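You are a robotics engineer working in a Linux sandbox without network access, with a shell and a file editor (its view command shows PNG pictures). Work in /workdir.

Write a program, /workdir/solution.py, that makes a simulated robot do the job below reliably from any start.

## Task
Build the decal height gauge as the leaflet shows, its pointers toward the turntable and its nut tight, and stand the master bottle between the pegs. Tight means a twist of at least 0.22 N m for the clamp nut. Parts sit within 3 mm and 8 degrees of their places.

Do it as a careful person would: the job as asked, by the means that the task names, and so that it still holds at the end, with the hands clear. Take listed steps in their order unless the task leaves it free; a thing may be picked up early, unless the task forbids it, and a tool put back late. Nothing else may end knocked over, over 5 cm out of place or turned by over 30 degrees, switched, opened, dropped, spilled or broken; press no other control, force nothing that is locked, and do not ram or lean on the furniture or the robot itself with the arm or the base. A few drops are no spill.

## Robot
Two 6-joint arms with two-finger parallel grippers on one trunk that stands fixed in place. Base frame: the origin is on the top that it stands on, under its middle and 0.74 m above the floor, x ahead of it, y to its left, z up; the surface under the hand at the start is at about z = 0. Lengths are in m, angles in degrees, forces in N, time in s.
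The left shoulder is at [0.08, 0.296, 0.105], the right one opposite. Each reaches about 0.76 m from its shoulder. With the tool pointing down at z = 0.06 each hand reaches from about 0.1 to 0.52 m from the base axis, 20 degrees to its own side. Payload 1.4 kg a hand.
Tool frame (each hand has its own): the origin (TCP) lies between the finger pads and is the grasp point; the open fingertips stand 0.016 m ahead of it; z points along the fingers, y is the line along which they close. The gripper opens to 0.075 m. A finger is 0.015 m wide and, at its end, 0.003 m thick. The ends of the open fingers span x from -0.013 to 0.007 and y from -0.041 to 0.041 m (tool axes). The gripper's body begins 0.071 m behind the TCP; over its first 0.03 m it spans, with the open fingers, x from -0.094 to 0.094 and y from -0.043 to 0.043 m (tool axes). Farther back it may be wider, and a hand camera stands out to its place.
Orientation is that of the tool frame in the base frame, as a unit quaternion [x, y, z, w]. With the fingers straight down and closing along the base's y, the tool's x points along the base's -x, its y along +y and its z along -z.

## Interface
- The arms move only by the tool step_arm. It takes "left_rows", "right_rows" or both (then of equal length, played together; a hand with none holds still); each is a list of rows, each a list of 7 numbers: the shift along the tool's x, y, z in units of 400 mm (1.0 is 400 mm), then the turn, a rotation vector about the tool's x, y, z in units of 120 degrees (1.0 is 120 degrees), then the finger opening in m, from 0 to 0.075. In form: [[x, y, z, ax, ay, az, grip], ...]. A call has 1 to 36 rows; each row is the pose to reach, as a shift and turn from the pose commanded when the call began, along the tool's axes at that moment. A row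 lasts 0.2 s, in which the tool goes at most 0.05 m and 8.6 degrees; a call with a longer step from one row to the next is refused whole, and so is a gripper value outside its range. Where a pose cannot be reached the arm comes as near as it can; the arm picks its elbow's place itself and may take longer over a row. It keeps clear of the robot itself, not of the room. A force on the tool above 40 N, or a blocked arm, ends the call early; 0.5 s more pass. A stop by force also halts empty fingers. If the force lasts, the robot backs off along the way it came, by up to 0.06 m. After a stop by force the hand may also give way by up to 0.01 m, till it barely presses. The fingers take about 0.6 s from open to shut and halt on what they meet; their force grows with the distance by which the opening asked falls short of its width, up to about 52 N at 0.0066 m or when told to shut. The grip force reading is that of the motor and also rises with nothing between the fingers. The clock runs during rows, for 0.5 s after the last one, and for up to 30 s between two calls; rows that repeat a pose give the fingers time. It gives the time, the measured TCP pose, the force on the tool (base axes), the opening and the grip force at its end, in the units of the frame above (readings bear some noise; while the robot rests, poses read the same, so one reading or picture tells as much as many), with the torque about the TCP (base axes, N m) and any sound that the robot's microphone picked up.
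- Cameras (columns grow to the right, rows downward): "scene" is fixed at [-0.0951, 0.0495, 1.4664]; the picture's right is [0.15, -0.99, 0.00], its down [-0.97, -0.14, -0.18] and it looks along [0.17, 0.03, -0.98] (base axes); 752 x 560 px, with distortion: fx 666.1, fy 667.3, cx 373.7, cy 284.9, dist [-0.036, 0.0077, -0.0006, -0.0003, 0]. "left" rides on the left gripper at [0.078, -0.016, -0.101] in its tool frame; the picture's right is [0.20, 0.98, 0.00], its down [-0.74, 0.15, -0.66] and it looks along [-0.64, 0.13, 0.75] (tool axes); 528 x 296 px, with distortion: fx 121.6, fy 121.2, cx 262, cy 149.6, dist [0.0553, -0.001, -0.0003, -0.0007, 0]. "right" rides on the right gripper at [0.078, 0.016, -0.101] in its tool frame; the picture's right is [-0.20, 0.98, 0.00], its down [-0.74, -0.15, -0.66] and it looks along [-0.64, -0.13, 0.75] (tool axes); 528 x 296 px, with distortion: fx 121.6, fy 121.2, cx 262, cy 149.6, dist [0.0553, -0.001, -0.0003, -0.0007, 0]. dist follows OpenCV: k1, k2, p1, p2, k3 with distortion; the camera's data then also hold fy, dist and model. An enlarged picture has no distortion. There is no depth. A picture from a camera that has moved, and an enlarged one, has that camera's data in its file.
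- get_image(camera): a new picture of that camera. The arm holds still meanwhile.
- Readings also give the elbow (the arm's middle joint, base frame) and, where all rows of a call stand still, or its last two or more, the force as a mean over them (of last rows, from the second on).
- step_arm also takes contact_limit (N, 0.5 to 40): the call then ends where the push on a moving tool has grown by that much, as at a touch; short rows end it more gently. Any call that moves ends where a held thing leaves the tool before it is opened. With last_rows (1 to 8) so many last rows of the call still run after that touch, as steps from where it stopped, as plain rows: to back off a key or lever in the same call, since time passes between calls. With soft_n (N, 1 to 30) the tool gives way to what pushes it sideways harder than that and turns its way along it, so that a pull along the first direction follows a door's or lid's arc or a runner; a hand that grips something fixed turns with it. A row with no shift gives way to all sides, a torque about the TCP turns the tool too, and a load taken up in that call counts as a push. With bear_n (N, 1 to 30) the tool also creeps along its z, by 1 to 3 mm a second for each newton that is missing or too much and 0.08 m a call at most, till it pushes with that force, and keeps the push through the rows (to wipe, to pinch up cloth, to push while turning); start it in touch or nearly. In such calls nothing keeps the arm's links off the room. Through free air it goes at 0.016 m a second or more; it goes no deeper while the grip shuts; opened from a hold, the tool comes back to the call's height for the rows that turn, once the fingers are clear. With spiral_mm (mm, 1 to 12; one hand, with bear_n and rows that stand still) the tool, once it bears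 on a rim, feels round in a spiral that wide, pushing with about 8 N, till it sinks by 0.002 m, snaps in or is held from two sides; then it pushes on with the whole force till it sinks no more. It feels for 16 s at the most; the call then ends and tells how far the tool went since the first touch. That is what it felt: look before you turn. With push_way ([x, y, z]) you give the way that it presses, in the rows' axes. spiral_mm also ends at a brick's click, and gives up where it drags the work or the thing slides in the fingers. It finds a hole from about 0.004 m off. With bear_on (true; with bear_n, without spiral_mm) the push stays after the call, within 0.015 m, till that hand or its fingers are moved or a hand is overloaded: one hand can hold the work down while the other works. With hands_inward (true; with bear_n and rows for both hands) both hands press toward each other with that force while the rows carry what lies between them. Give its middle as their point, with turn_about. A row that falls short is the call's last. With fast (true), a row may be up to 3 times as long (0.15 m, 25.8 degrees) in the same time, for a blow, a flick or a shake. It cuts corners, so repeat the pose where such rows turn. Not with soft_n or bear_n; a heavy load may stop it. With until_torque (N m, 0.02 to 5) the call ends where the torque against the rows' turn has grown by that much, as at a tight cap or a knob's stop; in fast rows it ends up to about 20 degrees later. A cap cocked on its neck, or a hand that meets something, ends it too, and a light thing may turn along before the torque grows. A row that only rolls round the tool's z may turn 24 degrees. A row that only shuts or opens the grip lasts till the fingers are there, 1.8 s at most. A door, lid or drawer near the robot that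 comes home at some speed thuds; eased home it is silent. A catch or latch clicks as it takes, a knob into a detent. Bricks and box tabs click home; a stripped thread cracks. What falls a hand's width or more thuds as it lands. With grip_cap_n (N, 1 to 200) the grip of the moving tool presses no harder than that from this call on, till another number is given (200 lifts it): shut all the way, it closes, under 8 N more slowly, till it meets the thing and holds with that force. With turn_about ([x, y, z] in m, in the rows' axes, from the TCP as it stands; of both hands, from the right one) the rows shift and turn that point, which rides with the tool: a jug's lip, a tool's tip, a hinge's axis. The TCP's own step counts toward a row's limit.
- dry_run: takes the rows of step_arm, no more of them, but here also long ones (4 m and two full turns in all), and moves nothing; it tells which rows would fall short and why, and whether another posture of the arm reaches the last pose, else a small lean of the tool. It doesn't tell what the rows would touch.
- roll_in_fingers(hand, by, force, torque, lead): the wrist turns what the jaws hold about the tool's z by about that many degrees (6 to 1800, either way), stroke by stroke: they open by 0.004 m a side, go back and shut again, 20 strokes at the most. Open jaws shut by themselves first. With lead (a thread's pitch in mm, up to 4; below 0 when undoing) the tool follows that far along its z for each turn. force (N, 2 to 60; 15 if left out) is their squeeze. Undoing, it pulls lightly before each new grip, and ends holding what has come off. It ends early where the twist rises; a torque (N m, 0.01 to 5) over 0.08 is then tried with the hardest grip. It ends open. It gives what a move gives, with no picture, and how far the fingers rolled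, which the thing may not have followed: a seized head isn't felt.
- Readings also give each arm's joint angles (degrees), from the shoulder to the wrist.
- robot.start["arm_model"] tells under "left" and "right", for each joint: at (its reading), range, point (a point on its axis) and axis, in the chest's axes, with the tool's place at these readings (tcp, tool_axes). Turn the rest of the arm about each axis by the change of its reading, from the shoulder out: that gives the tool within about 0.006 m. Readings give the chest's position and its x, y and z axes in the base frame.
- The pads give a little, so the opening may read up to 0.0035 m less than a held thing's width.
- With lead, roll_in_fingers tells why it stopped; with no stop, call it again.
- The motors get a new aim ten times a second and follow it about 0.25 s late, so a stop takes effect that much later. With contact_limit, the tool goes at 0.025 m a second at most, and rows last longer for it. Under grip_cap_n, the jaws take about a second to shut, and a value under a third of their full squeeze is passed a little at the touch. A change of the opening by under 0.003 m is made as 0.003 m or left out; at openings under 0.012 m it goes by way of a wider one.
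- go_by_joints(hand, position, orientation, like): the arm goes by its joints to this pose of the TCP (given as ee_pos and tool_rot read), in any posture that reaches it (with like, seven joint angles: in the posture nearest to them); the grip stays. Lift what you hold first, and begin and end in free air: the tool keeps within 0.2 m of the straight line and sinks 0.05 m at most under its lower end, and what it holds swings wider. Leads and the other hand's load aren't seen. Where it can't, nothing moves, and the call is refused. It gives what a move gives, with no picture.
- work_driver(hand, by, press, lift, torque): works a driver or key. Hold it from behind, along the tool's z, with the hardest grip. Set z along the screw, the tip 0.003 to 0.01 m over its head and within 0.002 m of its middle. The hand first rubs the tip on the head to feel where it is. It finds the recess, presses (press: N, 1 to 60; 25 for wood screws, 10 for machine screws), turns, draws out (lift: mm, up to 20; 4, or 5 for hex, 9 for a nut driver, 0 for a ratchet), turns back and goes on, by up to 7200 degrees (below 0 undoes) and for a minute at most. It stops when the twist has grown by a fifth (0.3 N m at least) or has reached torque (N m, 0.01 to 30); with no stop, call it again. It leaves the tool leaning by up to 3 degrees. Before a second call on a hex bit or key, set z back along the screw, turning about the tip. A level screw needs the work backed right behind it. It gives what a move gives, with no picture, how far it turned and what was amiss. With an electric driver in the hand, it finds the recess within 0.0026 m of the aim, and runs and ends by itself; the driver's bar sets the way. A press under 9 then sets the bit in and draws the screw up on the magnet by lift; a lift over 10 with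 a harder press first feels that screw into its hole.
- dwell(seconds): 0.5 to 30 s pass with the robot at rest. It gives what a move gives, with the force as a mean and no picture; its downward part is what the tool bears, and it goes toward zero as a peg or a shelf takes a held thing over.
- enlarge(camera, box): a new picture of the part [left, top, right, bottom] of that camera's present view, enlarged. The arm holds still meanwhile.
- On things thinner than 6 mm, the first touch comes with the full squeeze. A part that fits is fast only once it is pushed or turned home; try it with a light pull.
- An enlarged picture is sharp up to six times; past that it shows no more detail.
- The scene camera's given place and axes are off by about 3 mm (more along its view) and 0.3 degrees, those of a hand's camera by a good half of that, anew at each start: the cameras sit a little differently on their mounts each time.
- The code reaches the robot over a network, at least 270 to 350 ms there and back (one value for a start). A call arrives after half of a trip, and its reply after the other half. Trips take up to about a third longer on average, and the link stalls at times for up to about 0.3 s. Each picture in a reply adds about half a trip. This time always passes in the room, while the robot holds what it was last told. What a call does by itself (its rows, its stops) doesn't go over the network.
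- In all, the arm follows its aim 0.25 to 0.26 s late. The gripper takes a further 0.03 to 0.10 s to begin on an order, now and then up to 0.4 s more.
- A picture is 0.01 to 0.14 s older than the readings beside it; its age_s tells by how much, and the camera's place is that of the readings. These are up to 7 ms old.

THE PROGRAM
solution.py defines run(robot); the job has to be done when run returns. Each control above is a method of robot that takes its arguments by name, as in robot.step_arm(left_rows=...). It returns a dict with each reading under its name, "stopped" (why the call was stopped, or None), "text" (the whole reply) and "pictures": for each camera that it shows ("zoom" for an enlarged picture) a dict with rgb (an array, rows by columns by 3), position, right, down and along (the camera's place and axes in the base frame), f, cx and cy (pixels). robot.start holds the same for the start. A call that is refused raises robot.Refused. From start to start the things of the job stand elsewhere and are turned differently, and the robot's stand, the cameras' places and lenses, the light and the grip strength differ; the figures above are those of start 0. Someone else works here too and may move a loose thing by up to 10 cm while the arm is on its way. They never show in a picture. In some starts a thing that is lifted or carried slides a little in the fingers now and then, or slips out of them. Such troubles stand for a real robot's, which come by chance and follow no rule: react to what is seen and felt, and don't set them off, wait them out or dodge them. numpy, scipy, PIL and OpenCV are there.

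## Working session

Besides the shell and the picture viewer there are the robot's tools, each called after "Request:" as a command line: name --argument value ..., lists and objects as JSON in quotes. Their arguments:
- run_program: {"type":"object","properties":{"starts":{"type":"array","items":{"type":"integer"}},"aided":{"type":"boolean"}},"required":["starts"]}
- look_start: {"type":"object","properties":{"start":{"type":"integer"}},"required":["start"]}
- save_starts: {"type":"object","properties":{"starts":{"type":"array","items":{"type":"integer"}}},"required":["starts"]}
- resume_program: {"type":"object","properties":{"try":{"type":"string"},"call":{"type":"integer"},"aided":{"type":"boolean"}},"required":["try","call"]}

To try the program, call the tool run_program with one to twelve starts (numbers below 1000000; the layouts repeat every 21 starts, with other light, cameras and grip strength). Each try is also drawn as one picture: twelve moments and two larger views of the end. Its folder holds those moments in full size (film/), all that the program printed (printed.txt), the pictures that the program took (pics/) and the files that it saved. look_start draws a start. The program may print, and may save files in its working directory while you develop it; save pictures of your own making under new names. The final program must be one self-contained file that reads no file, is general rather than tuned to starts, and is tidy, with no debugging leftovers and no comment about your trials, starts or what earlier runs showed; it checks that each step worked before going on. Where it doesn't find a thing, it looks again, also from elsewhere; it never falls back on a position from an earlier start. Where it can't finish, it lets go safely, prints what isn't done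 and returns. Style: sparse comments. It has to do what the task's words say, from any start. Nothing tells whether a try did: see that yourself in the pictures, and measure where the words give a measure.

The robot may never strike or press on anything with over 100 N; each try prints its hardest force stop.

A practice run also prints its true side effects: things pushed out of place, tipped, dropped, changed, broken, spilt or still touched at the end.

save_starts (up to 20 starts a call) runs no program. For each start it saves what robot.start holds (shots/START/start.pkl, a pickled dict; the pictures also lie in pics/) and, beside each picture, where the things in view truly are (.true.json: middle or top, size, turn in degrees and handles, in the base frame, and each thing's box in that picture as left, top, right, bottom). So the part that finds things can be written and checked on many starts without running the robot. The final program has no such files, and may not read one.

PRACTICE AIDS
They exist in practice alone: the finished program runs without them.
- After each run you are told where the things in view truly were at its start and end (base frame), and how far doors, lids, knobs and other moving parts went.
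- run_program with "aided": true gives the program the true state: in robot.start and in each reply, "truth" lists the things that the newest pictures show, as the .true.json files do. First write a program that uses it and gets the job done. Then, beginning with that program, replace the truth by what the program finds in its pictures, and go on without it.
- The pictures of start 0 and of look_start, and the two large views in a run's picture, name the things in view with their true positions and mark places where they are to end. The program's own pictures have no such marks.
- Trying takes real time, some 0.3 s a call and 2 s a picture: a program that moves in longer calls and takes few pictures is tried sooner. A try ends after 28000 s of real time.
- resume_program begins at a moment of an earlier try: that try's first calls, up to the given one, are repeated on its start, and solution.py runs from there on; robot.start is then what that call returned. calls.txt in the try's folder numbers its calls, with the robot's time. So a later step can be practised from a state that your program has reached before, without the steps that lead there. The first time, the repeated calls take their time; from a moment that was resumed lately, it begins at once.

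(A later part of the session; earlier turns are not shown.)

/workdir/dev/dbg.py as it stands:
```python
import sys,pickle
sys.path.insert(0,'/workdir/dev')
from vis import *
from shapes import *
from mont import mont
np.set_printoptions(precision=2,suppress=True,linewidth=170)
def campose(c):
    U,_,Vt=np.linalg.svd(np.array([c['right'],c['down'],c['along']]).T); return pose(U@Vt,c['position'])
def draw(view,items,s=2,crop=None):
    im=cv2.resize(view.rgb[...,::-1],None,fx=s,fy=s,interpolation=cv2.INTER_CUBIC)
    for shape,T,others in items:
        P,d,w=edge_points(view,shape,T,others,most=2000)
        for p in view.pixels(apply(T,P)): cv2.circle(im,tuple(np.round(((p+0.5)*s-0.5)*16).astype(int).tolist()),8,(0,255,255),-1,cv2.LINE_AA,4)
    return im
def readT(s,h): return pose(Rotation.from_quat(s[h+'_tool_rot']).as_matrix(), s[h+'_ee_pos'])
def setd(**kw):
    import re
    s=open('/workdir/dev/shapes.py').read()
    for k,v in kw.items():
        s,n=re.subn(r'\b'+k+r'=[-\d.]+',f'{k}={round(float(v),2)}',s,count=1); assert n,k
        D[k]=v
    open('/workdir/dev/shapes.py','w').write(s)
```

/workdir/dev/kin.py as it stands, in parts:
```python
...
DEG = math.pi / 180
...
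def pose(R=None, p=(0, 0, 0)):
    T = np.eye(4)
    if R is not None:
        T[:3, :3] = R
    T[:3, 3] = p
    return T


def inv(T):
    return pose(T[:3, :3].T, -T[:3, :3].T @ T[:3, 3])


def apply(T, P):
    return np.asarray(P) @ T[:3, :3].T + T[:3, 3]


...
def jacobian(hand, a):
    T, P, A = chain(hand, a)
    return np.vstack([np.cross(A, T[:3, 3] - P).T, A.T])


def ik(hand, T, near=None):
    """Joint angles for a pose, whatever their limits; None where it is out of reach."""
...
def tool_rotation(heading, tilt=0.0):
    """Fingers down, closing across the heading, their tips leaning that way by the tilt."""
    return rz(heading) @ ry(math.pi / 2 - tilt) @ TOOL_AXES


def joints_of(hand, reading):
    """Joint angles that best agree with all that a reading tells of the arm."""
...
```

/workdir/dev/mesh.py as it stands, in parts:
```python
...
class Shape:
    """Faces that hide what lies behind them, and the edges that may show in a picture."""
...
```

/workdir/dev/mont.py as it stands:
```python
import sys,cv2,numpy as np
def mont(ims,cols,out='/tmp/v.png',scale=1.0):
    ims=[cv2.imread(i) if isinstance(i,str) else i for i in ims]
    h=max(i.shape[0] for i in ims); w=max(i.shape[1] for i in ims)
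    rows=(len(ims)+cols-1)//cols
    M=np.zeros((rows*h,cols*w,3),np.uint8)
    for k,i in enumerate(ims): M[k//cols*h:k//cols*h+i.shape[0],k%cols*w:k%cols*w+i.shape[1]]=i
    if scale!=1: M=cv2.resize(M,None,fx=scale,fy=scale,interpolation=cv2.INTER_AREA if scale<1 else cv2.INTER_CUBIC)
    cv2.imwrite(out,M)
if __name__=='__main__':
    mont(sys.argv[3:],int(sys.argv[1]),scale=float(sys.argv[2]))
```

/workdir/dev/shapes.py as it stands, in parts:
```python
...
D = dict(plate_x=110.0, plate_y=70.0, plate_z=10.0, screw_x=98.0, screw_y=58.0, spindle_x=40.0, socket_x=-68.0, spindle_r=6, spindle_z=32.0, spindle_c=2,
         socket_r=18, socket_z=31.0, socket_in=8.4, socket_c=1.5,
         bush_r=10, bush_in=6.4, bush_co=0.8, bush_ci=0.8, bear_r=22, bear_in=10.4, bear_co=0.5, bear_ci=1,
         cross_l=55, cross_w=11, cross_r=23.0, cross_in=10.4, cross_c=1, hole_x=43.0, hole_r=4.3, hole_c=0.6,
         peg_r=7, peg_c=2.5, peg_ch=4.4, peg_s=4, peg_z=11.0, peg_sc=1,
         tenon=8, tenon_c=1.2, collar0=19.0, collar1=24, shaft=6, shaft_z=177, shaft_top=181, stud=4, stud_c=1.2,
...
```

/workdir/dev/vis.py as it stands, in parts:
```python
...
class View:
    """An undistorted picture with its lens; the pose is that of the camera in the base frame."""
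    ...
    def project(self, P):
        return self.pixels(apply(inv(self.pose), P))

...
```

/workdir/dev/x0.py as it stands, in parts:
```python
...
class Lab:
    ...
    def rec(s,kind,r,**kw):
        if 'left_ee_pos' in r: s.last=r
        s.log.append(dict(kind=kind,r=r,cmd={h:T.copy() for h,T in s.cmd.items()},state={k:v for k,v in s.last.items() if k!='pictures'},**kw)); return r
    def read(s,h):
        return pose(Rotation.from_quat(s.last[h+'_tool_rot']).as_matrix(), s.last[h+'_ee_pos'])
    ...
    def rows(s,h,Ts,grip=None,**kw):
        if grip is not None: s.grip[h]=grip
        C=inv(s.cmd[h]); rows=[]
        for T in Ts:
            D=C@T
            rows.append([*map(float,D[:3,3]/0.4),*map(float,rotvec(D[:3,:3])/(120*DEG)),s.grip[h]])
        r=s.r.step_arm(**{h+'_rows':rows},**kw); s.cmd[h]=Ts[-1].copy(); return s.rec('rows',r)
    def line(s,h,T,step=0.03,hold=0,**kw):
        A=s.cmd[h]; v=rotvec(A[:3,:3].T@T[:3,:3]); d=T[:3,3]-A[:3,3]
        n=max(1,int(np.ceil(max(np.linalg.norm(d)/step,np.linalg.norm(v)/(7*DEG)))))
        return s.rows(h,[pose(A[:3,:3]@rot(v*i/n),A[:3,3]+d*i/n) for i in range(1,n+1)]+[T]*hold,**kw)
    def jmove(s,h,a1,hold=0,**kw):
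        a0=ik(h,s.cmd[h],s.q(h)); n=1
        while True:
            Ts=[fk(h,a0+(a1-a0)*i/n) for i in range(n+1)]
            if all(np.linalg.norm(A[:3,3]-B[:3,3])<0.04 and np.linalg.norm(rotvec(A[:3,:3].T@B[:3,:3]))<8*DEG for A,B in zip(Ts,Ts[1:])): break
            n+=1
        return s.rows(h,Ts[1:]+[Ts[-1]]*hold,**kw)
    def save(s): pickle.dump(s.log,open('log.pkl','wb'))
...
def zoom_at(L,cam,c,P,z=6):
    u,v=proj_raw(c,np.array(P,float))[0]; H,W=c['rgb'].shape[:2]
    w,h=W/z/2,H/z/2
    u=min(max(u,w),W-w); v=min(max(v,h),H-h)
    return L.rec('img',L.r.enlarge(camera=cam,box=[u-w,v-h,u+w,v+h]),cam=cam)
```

Request:
run_program --starts '[0]'

```text
start 0: the program ran to its end; ended at 80 s after 51 calls; force stops 0; side effects: none; picture: runs/007_start0/film.png
truly, at the start (base frame, m): bronze bush middle [0.125, 0.001, 0.011], turned -69.0 degrees; thrust bearing middle [0.291, 0.355, 0.006], turned -179.0 degrees; turntable cross middle [0.193, 0.535, 0.007], turned -11.0 degrees; centring peg middle [0.38, 0.553, 0.017], turned -90.0 degrees; centring peg middle [0.38, 0.508, 0.017], turned -90.0 degrees; centring peg middle [0.38, 0.463, 0.017], turned -90.0 degrees; centring peg middle [0.385, 0.382, 0.014], turned 50.0 degrees; square column middle [0.446, 0.103, 0.103], turned -75.0 degrees; yellow spacer middle [0.14, 0.136, 0.008], turned -124.0 degrees; yellow pointer middle [0.29, -0.053, 0.006], turned -169.0 degrees; green spacer middle [0.415, 0.219, 0.014], turned -153.0 degrees; green pointer middle [0.397, -0.197, 0.006], turned -147.0 degrees; orange spacer middle [0.031, -0.16, 0.023], turned 29.0 degrees; orange pointer middle [0.284, 0.026, 0.006], turned -168.0 degrees; purple spacer middle [0.473, -0.038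, 0.01], turned 8.0 degrees; purple pointer middle [0.404, -0.103, 0.006], turned -180.0 degrees
truly, at the end (base frame, m): bronze bush middle [0.125, 0.001, 0.011], turned -69.0 degrees; thrust bearing middle [0.291, 0.355, 0.006], turned -179.0 degrees; turntable cross middle [0.193, 0.535, 0.007], turned -11.0 degrees; centring peg middle [0.38, 0.553, 0.017], turned -90.0 degrees; centring peg middle [0.38, 0.508, 0.017], turned -90.0 degrees; centring peg middle [0.38, 0.463, 0.017], turned -90.0 degrees; centring peg middle [0.385, 0.382, 0.014], turned 50.0 degrees; square column middle [0.446, 0.103, 0.103], turned -75.0 degrees; yellow spacer middle [0.14, 0.136, 0.008], turned -124.0 degrees; yellow pointer middle [0.29, -0.053, 0.006], turned -169.0 degrees; green spacer middle [0.415, 0.219, 0.014], turned -153.0 degrees; green pointer middle [0.397, -0.197, 0.006], turned -147.0 degrees; orange spacer middle [0.031, -0.16, 0.023], turned 29.0 degrees; orange pointer middle [0.284, 0.026, 0.006], turned -168.0 degrees; purple spacer middle [0.473, -0.038, 0.01], turned 8.0 degrees; purple pointer middle [0.404, -0.103, 0.006], turned -180.0 degrees
.5  0.9]
ramp 0.0 q [-0.2  -0.56 -0.83 -0.74 -0.77 -0.55] lag [0.2  0.56 0.83 0.74 0.77 0.55] [-3.6 -0.4 -1.5]
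pre -3.0 q [-2.83 -2.25 -2.49 -2.1  -2.3  -2.4 ] lag [-0.17 -0.75 -0.51 -0.9  -0.7  -0.6 ] [5.  0.  2.7]
jump 0.0 q [-0.25 -0.42 -1.02 -1.1  -0.84 -1.07] lag [0.25 0.42 1.02 1.1  0.84 1.07] [-2.   0.5 -3.2]
pre -3.0 q [-2.84 -2.17 -2.32 -1.85 -2.1  -1.96] lag [-0.16 -0.83 -0.68 -1.15 -0.9  -1.04] [ 2.7 -0.3  1.9]
jump 0.0 q [-0.51 -0.58 -1.32 -1.22 -0.8  -1.24] lag [0.51 0.58 1.32 1.22 0.8  1.24] [-2.7  0.1 -2.6]
pre -3.0 q [-3.12 -2.37 -2.64 -2.3  -2.08 -2.58] lag [ 0.12 -0.63 -0.36 -0.7  -0.92 -0.42] [ 2.1 -1.7  2.4]
jump 0.0 q [ 0.02 -0.53 -1.21 -1.28 -0.96 -0.95] lag [-0.02  0.53  1.21  1.28  0.96  0.95] [-3.  -0.5 -1.6]
pre -3.0 q [-2.79 -2.46 -2.6  -1.9  -2.09 -1.94] lag [-0.21 -0.54 -0.4  -1.1  -0.91 -1.06] [ 2.4 -1.1  1.9]
dith 0.0 q [ 0.15 -0.07 -0.34 -0.06 -0.2   0.09] lag [-0.15  0.07  0.34  0.06  0.2  -0.09] [-0.1 -0.4 -0.8]
pre 3.0 q [2.41 2.43 2.   1.85 2.19 1.53] lag [0.59 0.57 1.   1.15 0.81 1.47] [-2.  -0.1 -2. ]
dith 0.0 q [0.03 0.54 0.22 0.5  0.12 0.05] lag [-0.03 -0.54 -0.22 -0.5  -0.12 -0.05] [0.2 0.  0.7]
pre -3.0 q [-2.79 -2.23 -1.89 -1.41 -2.09 -1.99] lag [-0.21 -0.77 -1.11 -1.59 -0.91 -1.01] [2.4 0.7 0.8]
dith 0.0 q [ 0.11  0.31  0.41  0.15 -0.2   0.01] lag [-0.11 -0.31 -0.41 -0.15  0.2  -0.01] [ 1.1 -0.6 -0.1]
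pre 3.0 q [2.95 2.27 1.69 1.7  2.01 2.21] lag [0.05 0.73 1.31 1.3  0.99 0.79] [-3.   0.1 -1. ]
dith 0.0 q [0.11 0.54 0.41 0.46 0.1  0.24] lag [-0.11 -0.54 -0.41 -0.46 -0.1  -0.24] [1.  0.4 0.5]
pre -3.0 q [-2.41 -1.73 -1.72 -1.56 -2.21 -1.57] lag [-0.59 -1.27 -1.28 -1.44 -0.79 -1.43] [ 3.2 -0.8  1.7]
dith2 0.0 q [ 0.28  0.5   0.13  0.24 -0.28 -0.03] lag [-0.28 -0.5  -0.13 -0.24  0.28  0.03] [ 0.4 -0.4  0.6]
pre 3.0 q [3.02 2.31 2.06 1.9  2.01 2.13] lag [-0.02  0.69  0.94  1.1   0.99  0.87] [-3.2  0.4 -2.1]
dith2 0.0 q [ 0.2   0.09 -0.24  0.16 -0.1  -0.16] lag [-0.2  -0.09  0.24 -0.16  0.1   0.16] [-0.3  0.2 -0.8]
pre -3.0 q [-2.5  -2.19 -1.98 -1.37 -2.19 -1.66] lag [-0.5  -0.81 -1.02 -1.63 -0.81 -1.34] [2.5 0.1 1.7]
dith2 0.0 q [ 0.12  0.11 -0.01  0.15 -0.09 -0.08] lag [-0.12 -0.11  0.01 -0.15  0.09  0.08] [ 0.4 -0.1  0.8]
pre -3.0 q [-2.82 -2.25 -2.11 -1.5  -2.09 -2.07] lag [-0.18 -0.75 -0.89 -1.5  -0.91 -0.93] [ 2.9 -0.5  0.9]
jump 0.0 q [-0.13 -0.6  -0.76 -0.71 -0.8  -0.96] lag [0.13 0.6  0.76 0.71 0.8  0.96] [-2.3  0.4 -2. ]
dwell [-0.13 -0.54 -0.62 -0.21 -0.59 -0.56]
dwell [-0.1  -0.54 -0.53 -0.21 -0.58 -0.6 ]
```

```bash
cd /workdir; grep -v ^pre runs/007_start0/printed.txt | head -30
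```

```text
rep 0.0 q [-0.21 -0.58 -0.84 -0.72 -0.52 -0.27] lag [0.21 0.58 0.84 0.72 0.52 0.27] [-2.7 -0.5 -1.6]
rep 0.0 q [-0.21 -0.58 -0.83 -0.73 -0.51 -0.27] lag [0.21 0.58 0.83 0.73 0.51 0.27] [-2.8 -0.7 -2. ]
rep 0.0 q [-0.21 -0.58 -0.82 -0.74 -0.51 -0.26] lag [0.21 0.58 0.82 0.74 0.51 0.26] [-3.7  0.3 -1.7]
rep 0.0 q [-0.22 -0.59 -0.81 -0.76 -0.47 -0.27] lag [0.22 0.59 0.81 0.76 0.47 0.27] [-3.  -0.5 -1.8]
st 0.08 q [-0.2  -0.58 -0.77 -0.73 -0.47 -0.26] lag [0.28 0.66 0.85 0.81 0.55 0.34] [-2.3 -0.5 -1.6]
st 0.16 q [-0.07 -0.34 -0.65 -0.42 -0.48 -0.25] lag [0.23 0.5  0.81 0.58 0.64 0.41] [-3.9 -0.5 -2.5]
st 0.24 q [-0.06 -0.33 -0.62 -0.37 -0.47 -0.25] lag [0.3  0.57 0.86 0.61 0.71 0.49] [-3.8 -0.5 -2.6]
st 0.32 q [-0.03 -0.31 -0.63 -0.4  -0.24 -0.22] lag [0.35 0.63 0.95 0.72 0.56 0.54] [-2.9 -0.7 -1. ]
st 0.4 q [ 0.17 -0.32 -0.61 -0.36 -0.2  -0.07] lag [0.23 0.72 1.01 0.76 0.6  0.47] [-2.6 -0.3 -3.1]
st 0.48 q [ 0.35 -0.32 -0.59 -0.37 -0.2   0.12] lag [0.13 0.8  1.07 0.85 0.68 0.36] [-3.2  0.4 -1.6]
st 0.56 q [ 0.47  0.11 -0.32 -0.06 -0.16  0.12] lag [0.09 0.45 0.88 0.62 0.72 0.44] [-3.8 -0.4 -2. ]
st 0.64 q [ 0.72  0.09 -0.31  0.04 -0.16  0.35] lag [-0.08  0.55  0.95  0.6   0.8   0.29] [-3.8  0.1 -2.8]
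st 0.72 q [ 0.69  0.09 -0.22  0.16  0.1   0.34] lag [0.03 0.63 0.94 0.56 0.62 0.38] [-2.3 -1.  -2. ]
st 0.8 q [ 0.71  0.11 -0.19  0.17  0.11  0.36] lag [0.09 0.69 0.99 0.63 0.69 0.44] [-3.9 -0.1 -2.6]
st 0.88 q [ 0.97  0.12 -0.15  0.15  0.12  0.47] lag [-0.09  0.76  1.03  0.73  0.76  0.41] [-3.1  0.4 -1.5]
st 0.96 q [ 1.03  0.14 -0.13  0.15  0.13  0.56] lag [-0.07  0.82  1.09  0.81  0.83  0.4 ] [-3.6  0.4 -1.8]
st 1.04 q [ 1.    0.14 -0.13  0.16  0.39  0.51] lag [0.04 0.9  1.17 0.88 0.65 0.53] [-3.1 -0.5 -2.3]
st 1.12 q [1.01 0.67 0.19 0.42 0.53 0.52] lag [0.11 0.45 0.93 0.7  0.59 0.6 ] [-2.6 -0.4 -4.1]
ramp 0.0 q [-0.33 -0.42 -0.73 -0.66 -0.6  -0.76] lag [0.33 0.42 0.73 0.66 0.6  0.76] [-3.3 -0.3 -1.5]
ramp 0.0 q [-0.35 -0.32 -0.66 -0.57 -0.61 -0.67] lag [0.35 0.32 0.66 0.57 0.61 0.67] [-3.7  0.1 -2.4]
ramp 0.0 q [-0.2  -0.56 -0.83 -0.74 -0.77 -0.55] lag [0.2  0.56 0.83 0.74 0.77 0.55] [-3.6 -0.4 -1.5]
jump 0.0 q [-0.25 -0.42 -1.02 -1.1  -0.84 -1.07] lag [0.25 0.42 1.02 1.1  0.84 1.07] [-2.   0.5 -3.2]
jump 0.0 q [-0.51 -0.58 -1.32 -1.22 -0.8  -1.24] lag [0.51 0.58 1.32 1.22 0.8  1.24] [-2.7  0.1 -2.6]
jump 0.0 q [ 0.02 -0.53 -1.21 -1.28 -0.96 -0.95] lag [-0.02  0.53  1.21  1.28  0.96  0.95] [-3.  -0.5 -1.6]
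dith 0.0 q [ 0.15 -0.07 -0.34 -0.06 -0.2   0.09] lag [-0.15  0.07  0.34  0.06  0.2  -0.09] [-0.1 -0.4 -0.8]
dith 0.0 q [0.03 0.54 0.22 0.5  0.12 0.05] lag [-0.03 -0.54 -0.22 -0.5  -0.12 -0.05] [0.2 0.  0.7]
dith 0.0 q [ 0.11  0.31  0.41  0.15 -0.2   0.01] lag [-0.11 -0.31 -0.41 -0.15  0.2  -0.01] [ 1.1 -0.6 -0.1]
dith 0.0 q [0.11 0.54 0.41 0.46 0.1  0.24] lag [-0.11 -0.54 -0.41 -0.46 -0.1  -0.24] [1.  0.4 0.5]
dith2 0.0 q [ 0.28  0.5   0.13  0.24 -0.28 -0.03] lag [-0.28 -0.5  -0.13 -0.24  0.28  0.03] [ 0.4 -0.4  0.6]
dith2 0.0 q [ 0.2   0.09 -0.24  0.16 -0.1  -0.16] lag [-0.2  -0.09  0.24 -0.16  0.1   0.16] [-0.3  0.2 -0.8]
```

```bash
cd /workdir; head -4 runs/007_start0/printed.txt; cat > dev/e5.py <<'EOF'
def run(robot):
    L=Lab(robot); h='right'
    L.cmd[h]=L.read(h)
    c=robot.start['pictures']['scene']
    L.line(h,pose(L.cmd[h][:3,:3],[0.38,-0.3,0.16]))
    p=np.array([0.33,-0.52,0.13])
    for hd in (-68,22):
        L.jmove(h,ik(h,pose(tool_rotation(hd*DEG,0),p)),hold=2)
        for g in (0.075,0.02,0.0):
            L.rows(h,[L.cmd[h]]*2,grip=g)
            print(L.last['right_finger_gap'],L.last['right_gripper_force'])
            if g>0: zoom_at(L,'scene',c,p+[0,0,0.12],2.2)
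            zoom_at(L,'scene',c,p+[0,0,0.035],5)
            if hd==22:
                L.rec('img',robot.enlarge(camera=h,box=[150,100,400,240]),cam=h)
    L.save()
EOF
cat dev/kin.py dev/x0.py dev/e5.py > solution.py
```

```text
pre -3.0 q [-2.5  -2.12 -1.8  -1.24 -2.18 -1.98] lag [-0.5  -0.88 -1.2  -1.76 -0.82 -1.02] [ 2.1 -0.3  2. ]
pre 0.0 q [-0.23 -0.6  -0.86 -0.91 -0.71 -0.67] lag [0.23 0.6  0.86 0.91 0.71 0.67] [-2.4 -0.8 -2.9]
rep 0.0 q [-0.21 -0.58 -0.84 -0.72 -0.52 -0.27] lag [0.21 0.58 0.84 0.72 0.52 0.27] [-2.7 -0.5 -1.6]
rep 0.0 q [-0.21 -0.58 -0.83 -0.73 -0.51 -0.27] lag [0.21 0.58 0.83 0.73 0.51 0.27] [-2.8 -0.7 -2. ]
```

Request:
run_program --starts '[11]'

```text
start 11: the program ran to its end; ended at 24 s after 22 calls; force stops 0; side effects: none; picture: runs/008_start11/film.png
truly, at the start (base frame, m): bronze bush middle [0.043, -0.06, 0.011], turned 3.0 degrees; thrust bearing middle [0.297, 0.197, 0.006], turned 4.0 degrees; turntable cross middle [0.152, -0.125, 0.007], turned -175.0 degrees; centring peg middle [0.38, 0.203, 0.017], turned -90.0 degrees; centring peg middle [0.38, 0.158, 0.017], turned -90.0 degrees; centring peg middle [0.38, 0.113, 0.017], turned -90.0 degrees; centring peg middle [0.38, 0.068, 0.017], turned -90.0 degrees; square column middle [0.12, -0.375, 0.103], turned 174.0 degrees; yellow spacer middle [0.12, -0.567, 0.008], turned -24.0 degrees; yellow pointer middle [0.249, -0.413, 0.006], turned -164.0 degrees; green spacer middle [0.227, -0.65, 0.014], turned -105.0 degrees; green pointer middle [0.244, -0.566, 0.006], turned -168.0 degrees; orange spacer middle [0.311, -0.298, 0.023], turned -162.0 degrees; orange pointer middle [0.325, -0.345, 0.006], turned -180.0 degrees; purple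 spacer middle [0.437, -0.592, 0.01], turned -3.0 degrees; purple pointer middle [0.35, -0.497, 0.006], turned -167.0 degrees
truly, at the end (base frame, m): bronze bush middle [0.043, -0.06, 0.011], turned 3.0 degrees; thrust bearing middle [0.297, 0.197, 0.006], turned 4.0 degrees; turntable cross middle [0.152, -0.125, 0.007], turned -175.0 degrees; centring peg middle [0.38, 0.203, 0.017], turned -90.0 degrees; centring peg middle [0.38, 0.158, 0.017], turned -90.0 degrees; centring peg middle [0.38, 0.113, 0.017], turned -90.0 degrees; centring peg middle [0.38, 0.068, 0.017], turned -90.0 degrees; square column middle [0.12, -0.375, 0.103], turned 174.0 degrees; yellow spacer middle [0.12, -0.567, 0.008], turned -24.0 degrees; yellow pointer middle [0.249, -0.413, 0.006], turned -164.0 degrees; green spacer middle [0.227, -0.65, 0.014], turned -105.0 degrees; green pointer middle [0.244, -0.566, 0.006], turned -168.0 degrees; orange spacer middle [0.311, -0.298, 0.023], turned -162.0 degrees; orange pointer middle [0.325, -0.345, 0.006], turned -180.0 degrees; purple spacer middle [0.437, -0.592, 0.01], turned -3.0 degrees; purple pointer middle [0.35, -0.497, 0.006], turned -167.0 degrees
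0.075 0.0
0.0198 0.1
0.0 42.2
0.075 0.1
0.0203 0.0
0.0 38.1
```

```bash
cd /workdir; cat > /tmp/a.py <<'EOF'
import sys; sys.path.insert(0,'dev')
from dbg import *
log=pickle.load(open('runs/008_start11/log.pkl','rb'))
es=[e for e in log if e['kind']=='img']
def ortho(e,ax,half,s,cz):
    c=e['r']['pictures']['zoom']; v=View(c,campose(c)); T=readT(e['state'],'right')
    n=int(2*half*s); g=(np.arange(n)+0.5)/s-half; U,V=np.meshgrid(g,g)
    P=np.zeros((n,n,3)); P[...,ax]=U; P[...,2]=V+cz
    uv=v.project(apply(T,P/1000)).astype('f4'); im=cv2.remap(v.rgb[...,::-1].copy(),uv,None,cv2.INTER_CUBIC); im=(255*(im/255.)**0.5).astype('u1')
    st=10 if s>3 else 20
    for a in range(-200,201,st):
        for b in range(-300,101,st): cv2.circle(im,(int((a+half)*s),int((b-cz+half)*s)),1+(a==0 or b==0),(0,0,255),-1)
    return im
print([(e['cam'],e['state']['right_finger_gap']) for e in es])
mont([ortho(es[0],0,150,2.4,-120),ortho(es[1],0,60,6,-35),ortho(es[5],1,150,2.4,-120),ortho(es[9],1,60,6,-35)],2)
EOF
python3 /tmp/a.py
```

```text
[('scene', 0.075), ('scene', 0.075), ('scene', 0.0198), ('scene', 0.0198), ('scene', 0.0), ('scene', 0.075), ('scene', 0.075), ('right', 0.075), ('scene', 0.0203), ('scene', 0.0203), ('right', 0.0203), ('scene', 0.0), ('right', 0.0)]
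```

View /tmp/v.png

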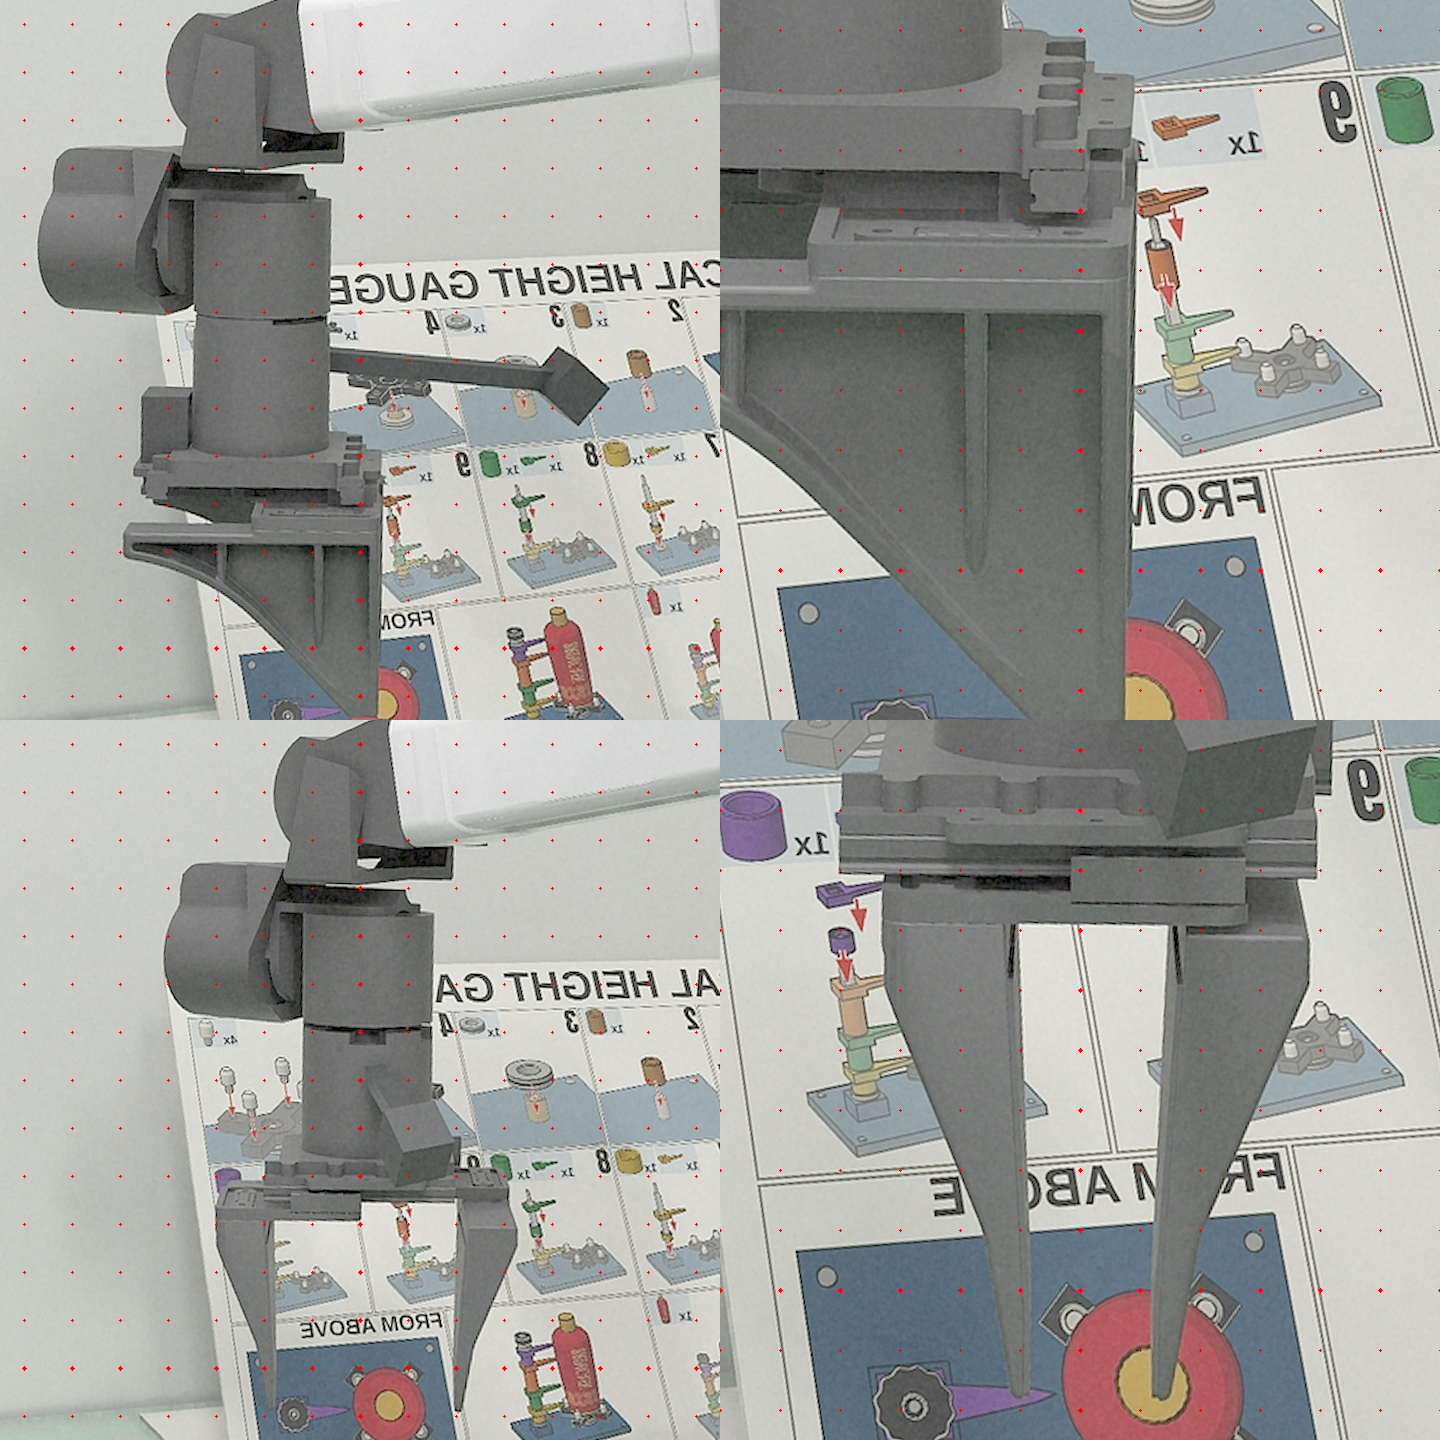

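```bash
cd /workdir; cat > /tmp/a.py <<'EOF'
import sys; sys.path.insert(0,'dev')
from dbg import *
for run in ['006_start0','006_start21']:
    log=pickle.load(open(f'runs/{run}/log.pkl','rb')); h='left'; E=[];Tq=[]
    for e in log:
        if e['kind']=='img': continue
        s=e['state']; q=joints_of(h,s); E.append(ik(h,e['cmd'][h])-q)
        Tq.append(jacobian(h,q).T@np.concatenate([s[h+'_force'],s[h+'_ft_torque']]))
    E,Tq=np.array(E),np.array(Tq)
    for j in range(6):
        k=np.polyfit(E[:,j],Tq[:,j],1); print(j,'kp',(-k[0]).round(1),'bias',k[1].round(2),'res',(Tq[:,j]-np.polyval(k,E[:,j])).std().round(3),'std',Tq[:,j].std().round(3),end=' | ')
    print()
EOF
python3 /tmp/a.py
cat >> dev/shapes.py <<'EOF'


D.update(f0a=-1.5, f0b=5.5, f0c=3, f1a=-15, f1b=7, f1c=6, f2a=-37, f2b=7.5, f2c=12, f2d=0.7, f3a=-60, f3b=8, f3c=21, f3d=2, f4c=24, f0z=16, f0d=0, f1d=0)


def finger_shapes(d):
    from types import SimpleNamespace
    d = SimpleNamespace(**d)
    cuts = [(-61, -80, 8, d.f3d, d.f4c), (-42, d.f3a, d.f3b, d.f3d, d.f3c), (-22, d.f2a, d.f2b, d.f2d, d.f2c), (0, d.f1a, d.f1b, d.f1d, d.f1c), (d.f0z, d.f0a, d.f0b, d.f0d, d.f0c)]
    out = {}
    for side in (1, -1):
        rings = [np.array([(x0, side * y0, z), (x1, side * y0, z), (x1, side * y1, z), (x0, side * y1, z)], float)[::side] for z, x0, x1, y0, y1 in cuts]
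        faces = [np.array([lo[i - 1], lo[i], hi[i], hi[i - 1]]) for lo, hi in zip(rings, rings[1:]) for i in range(4)]
        out[side] = Shape(faces + [rings[-1], rings[0][::-1]])
    return out
EOF
cat > /tmp/a.py <<'EOF'
import sys; sys.path.insert(0,'dev')
from bundle import *
log=pickle.load(open('runs/008_start11/log.pkl','rb'))
es=[e for e in log if e['kind']=='img']
F=finger_shapes(D); ims=[]
for i in (7,10,12,1,3,9):
    e=es[i]; c=e['r']['pictures']['zoom']; v=View(c,campose(c)); T=inv(v.pose)@readT(e['state'],'right'); g=e['state']['right_finger_gap']
    v.rgb=(255*(v.rgb/255.)**0.6).astype('u1')
    im=draw(v,[(F[s],T@pose(None,[0,s*g/2,0]),()) for s in (1,-1)],1); ims.append(im if i in (7,10,12) else im[200:496,112:640])
mont(ims,3)
EOF
python3 /tmp/a.py
```

```text
0 kp 19.6 bias -0.01 res 0.16 std 0.19 | 1 kp -6.5 bias 0.11 res 0.314 std 0.321 | 2 kp 57.9 bias -0.0 res 0.407 std 0.779 | 3 kp -1.4 bias 0.13 res 0.472 std 0.473 | 4 kp 1.0 bias 0.0 res 0.114 std 0.115 | 5 kp 2.9 bias 0.0 res 0.057 std 0.069 | 
0 kp 18.7 bias -0.01 res 0.162 std 0.19 | 1 kp -1.5 bias 0.06 res 0.314 std 0.314 | 2 kp 56.7 bias -0.0 res 0.345 std 0.752 | 3 kp -8.3 bias 0.05 res 0.46 std 0.47 | 4 kp 1.8 bias -0.0 res 0.117 std 0.119 | 5 kp 2.6 bias 0.0 res 0.056 std 0.067 | 
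```

View /tmp/v.png

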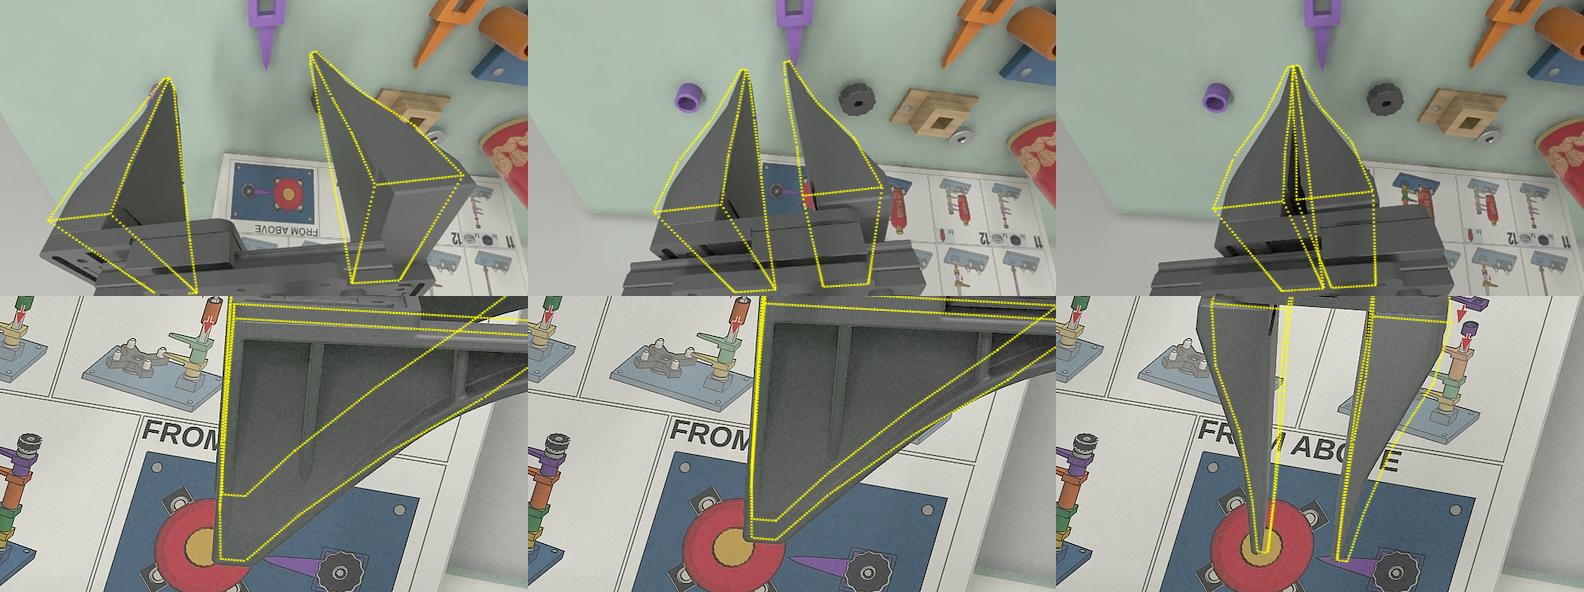

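```bash
cd /workdir; ls; ls dev; wc -l dev/*.py; ls runs
```

```text
dev
pics
runs
shots
solution.py
start0
bundle.py
dbg.py
e1.py
e2.py
e3.py
e4.py
e5.py
kin.py
meas.py
mesh.py
mont.py
shapes.py
true.pkl
vis.py
x0.py
   49 dev/bundle.py
   22 dev/dbg.py
   28 dev/e1.py
   15 dev/e2.py
   25 dev/e3.py
   24 dev/e4.py
   16 dev/e5.py
  142 dev/kin.py
   23 dev/meas.py
   69 dev/mesh.py
   11 dev/mont.py
   61 dev/shapes.py
  189 dev/vis.py
   43 dev/x0.py
  717 total
002_start0
004_start0
005_start11
005_start9
006_start0
006_start21
007_start0
008_start11
```

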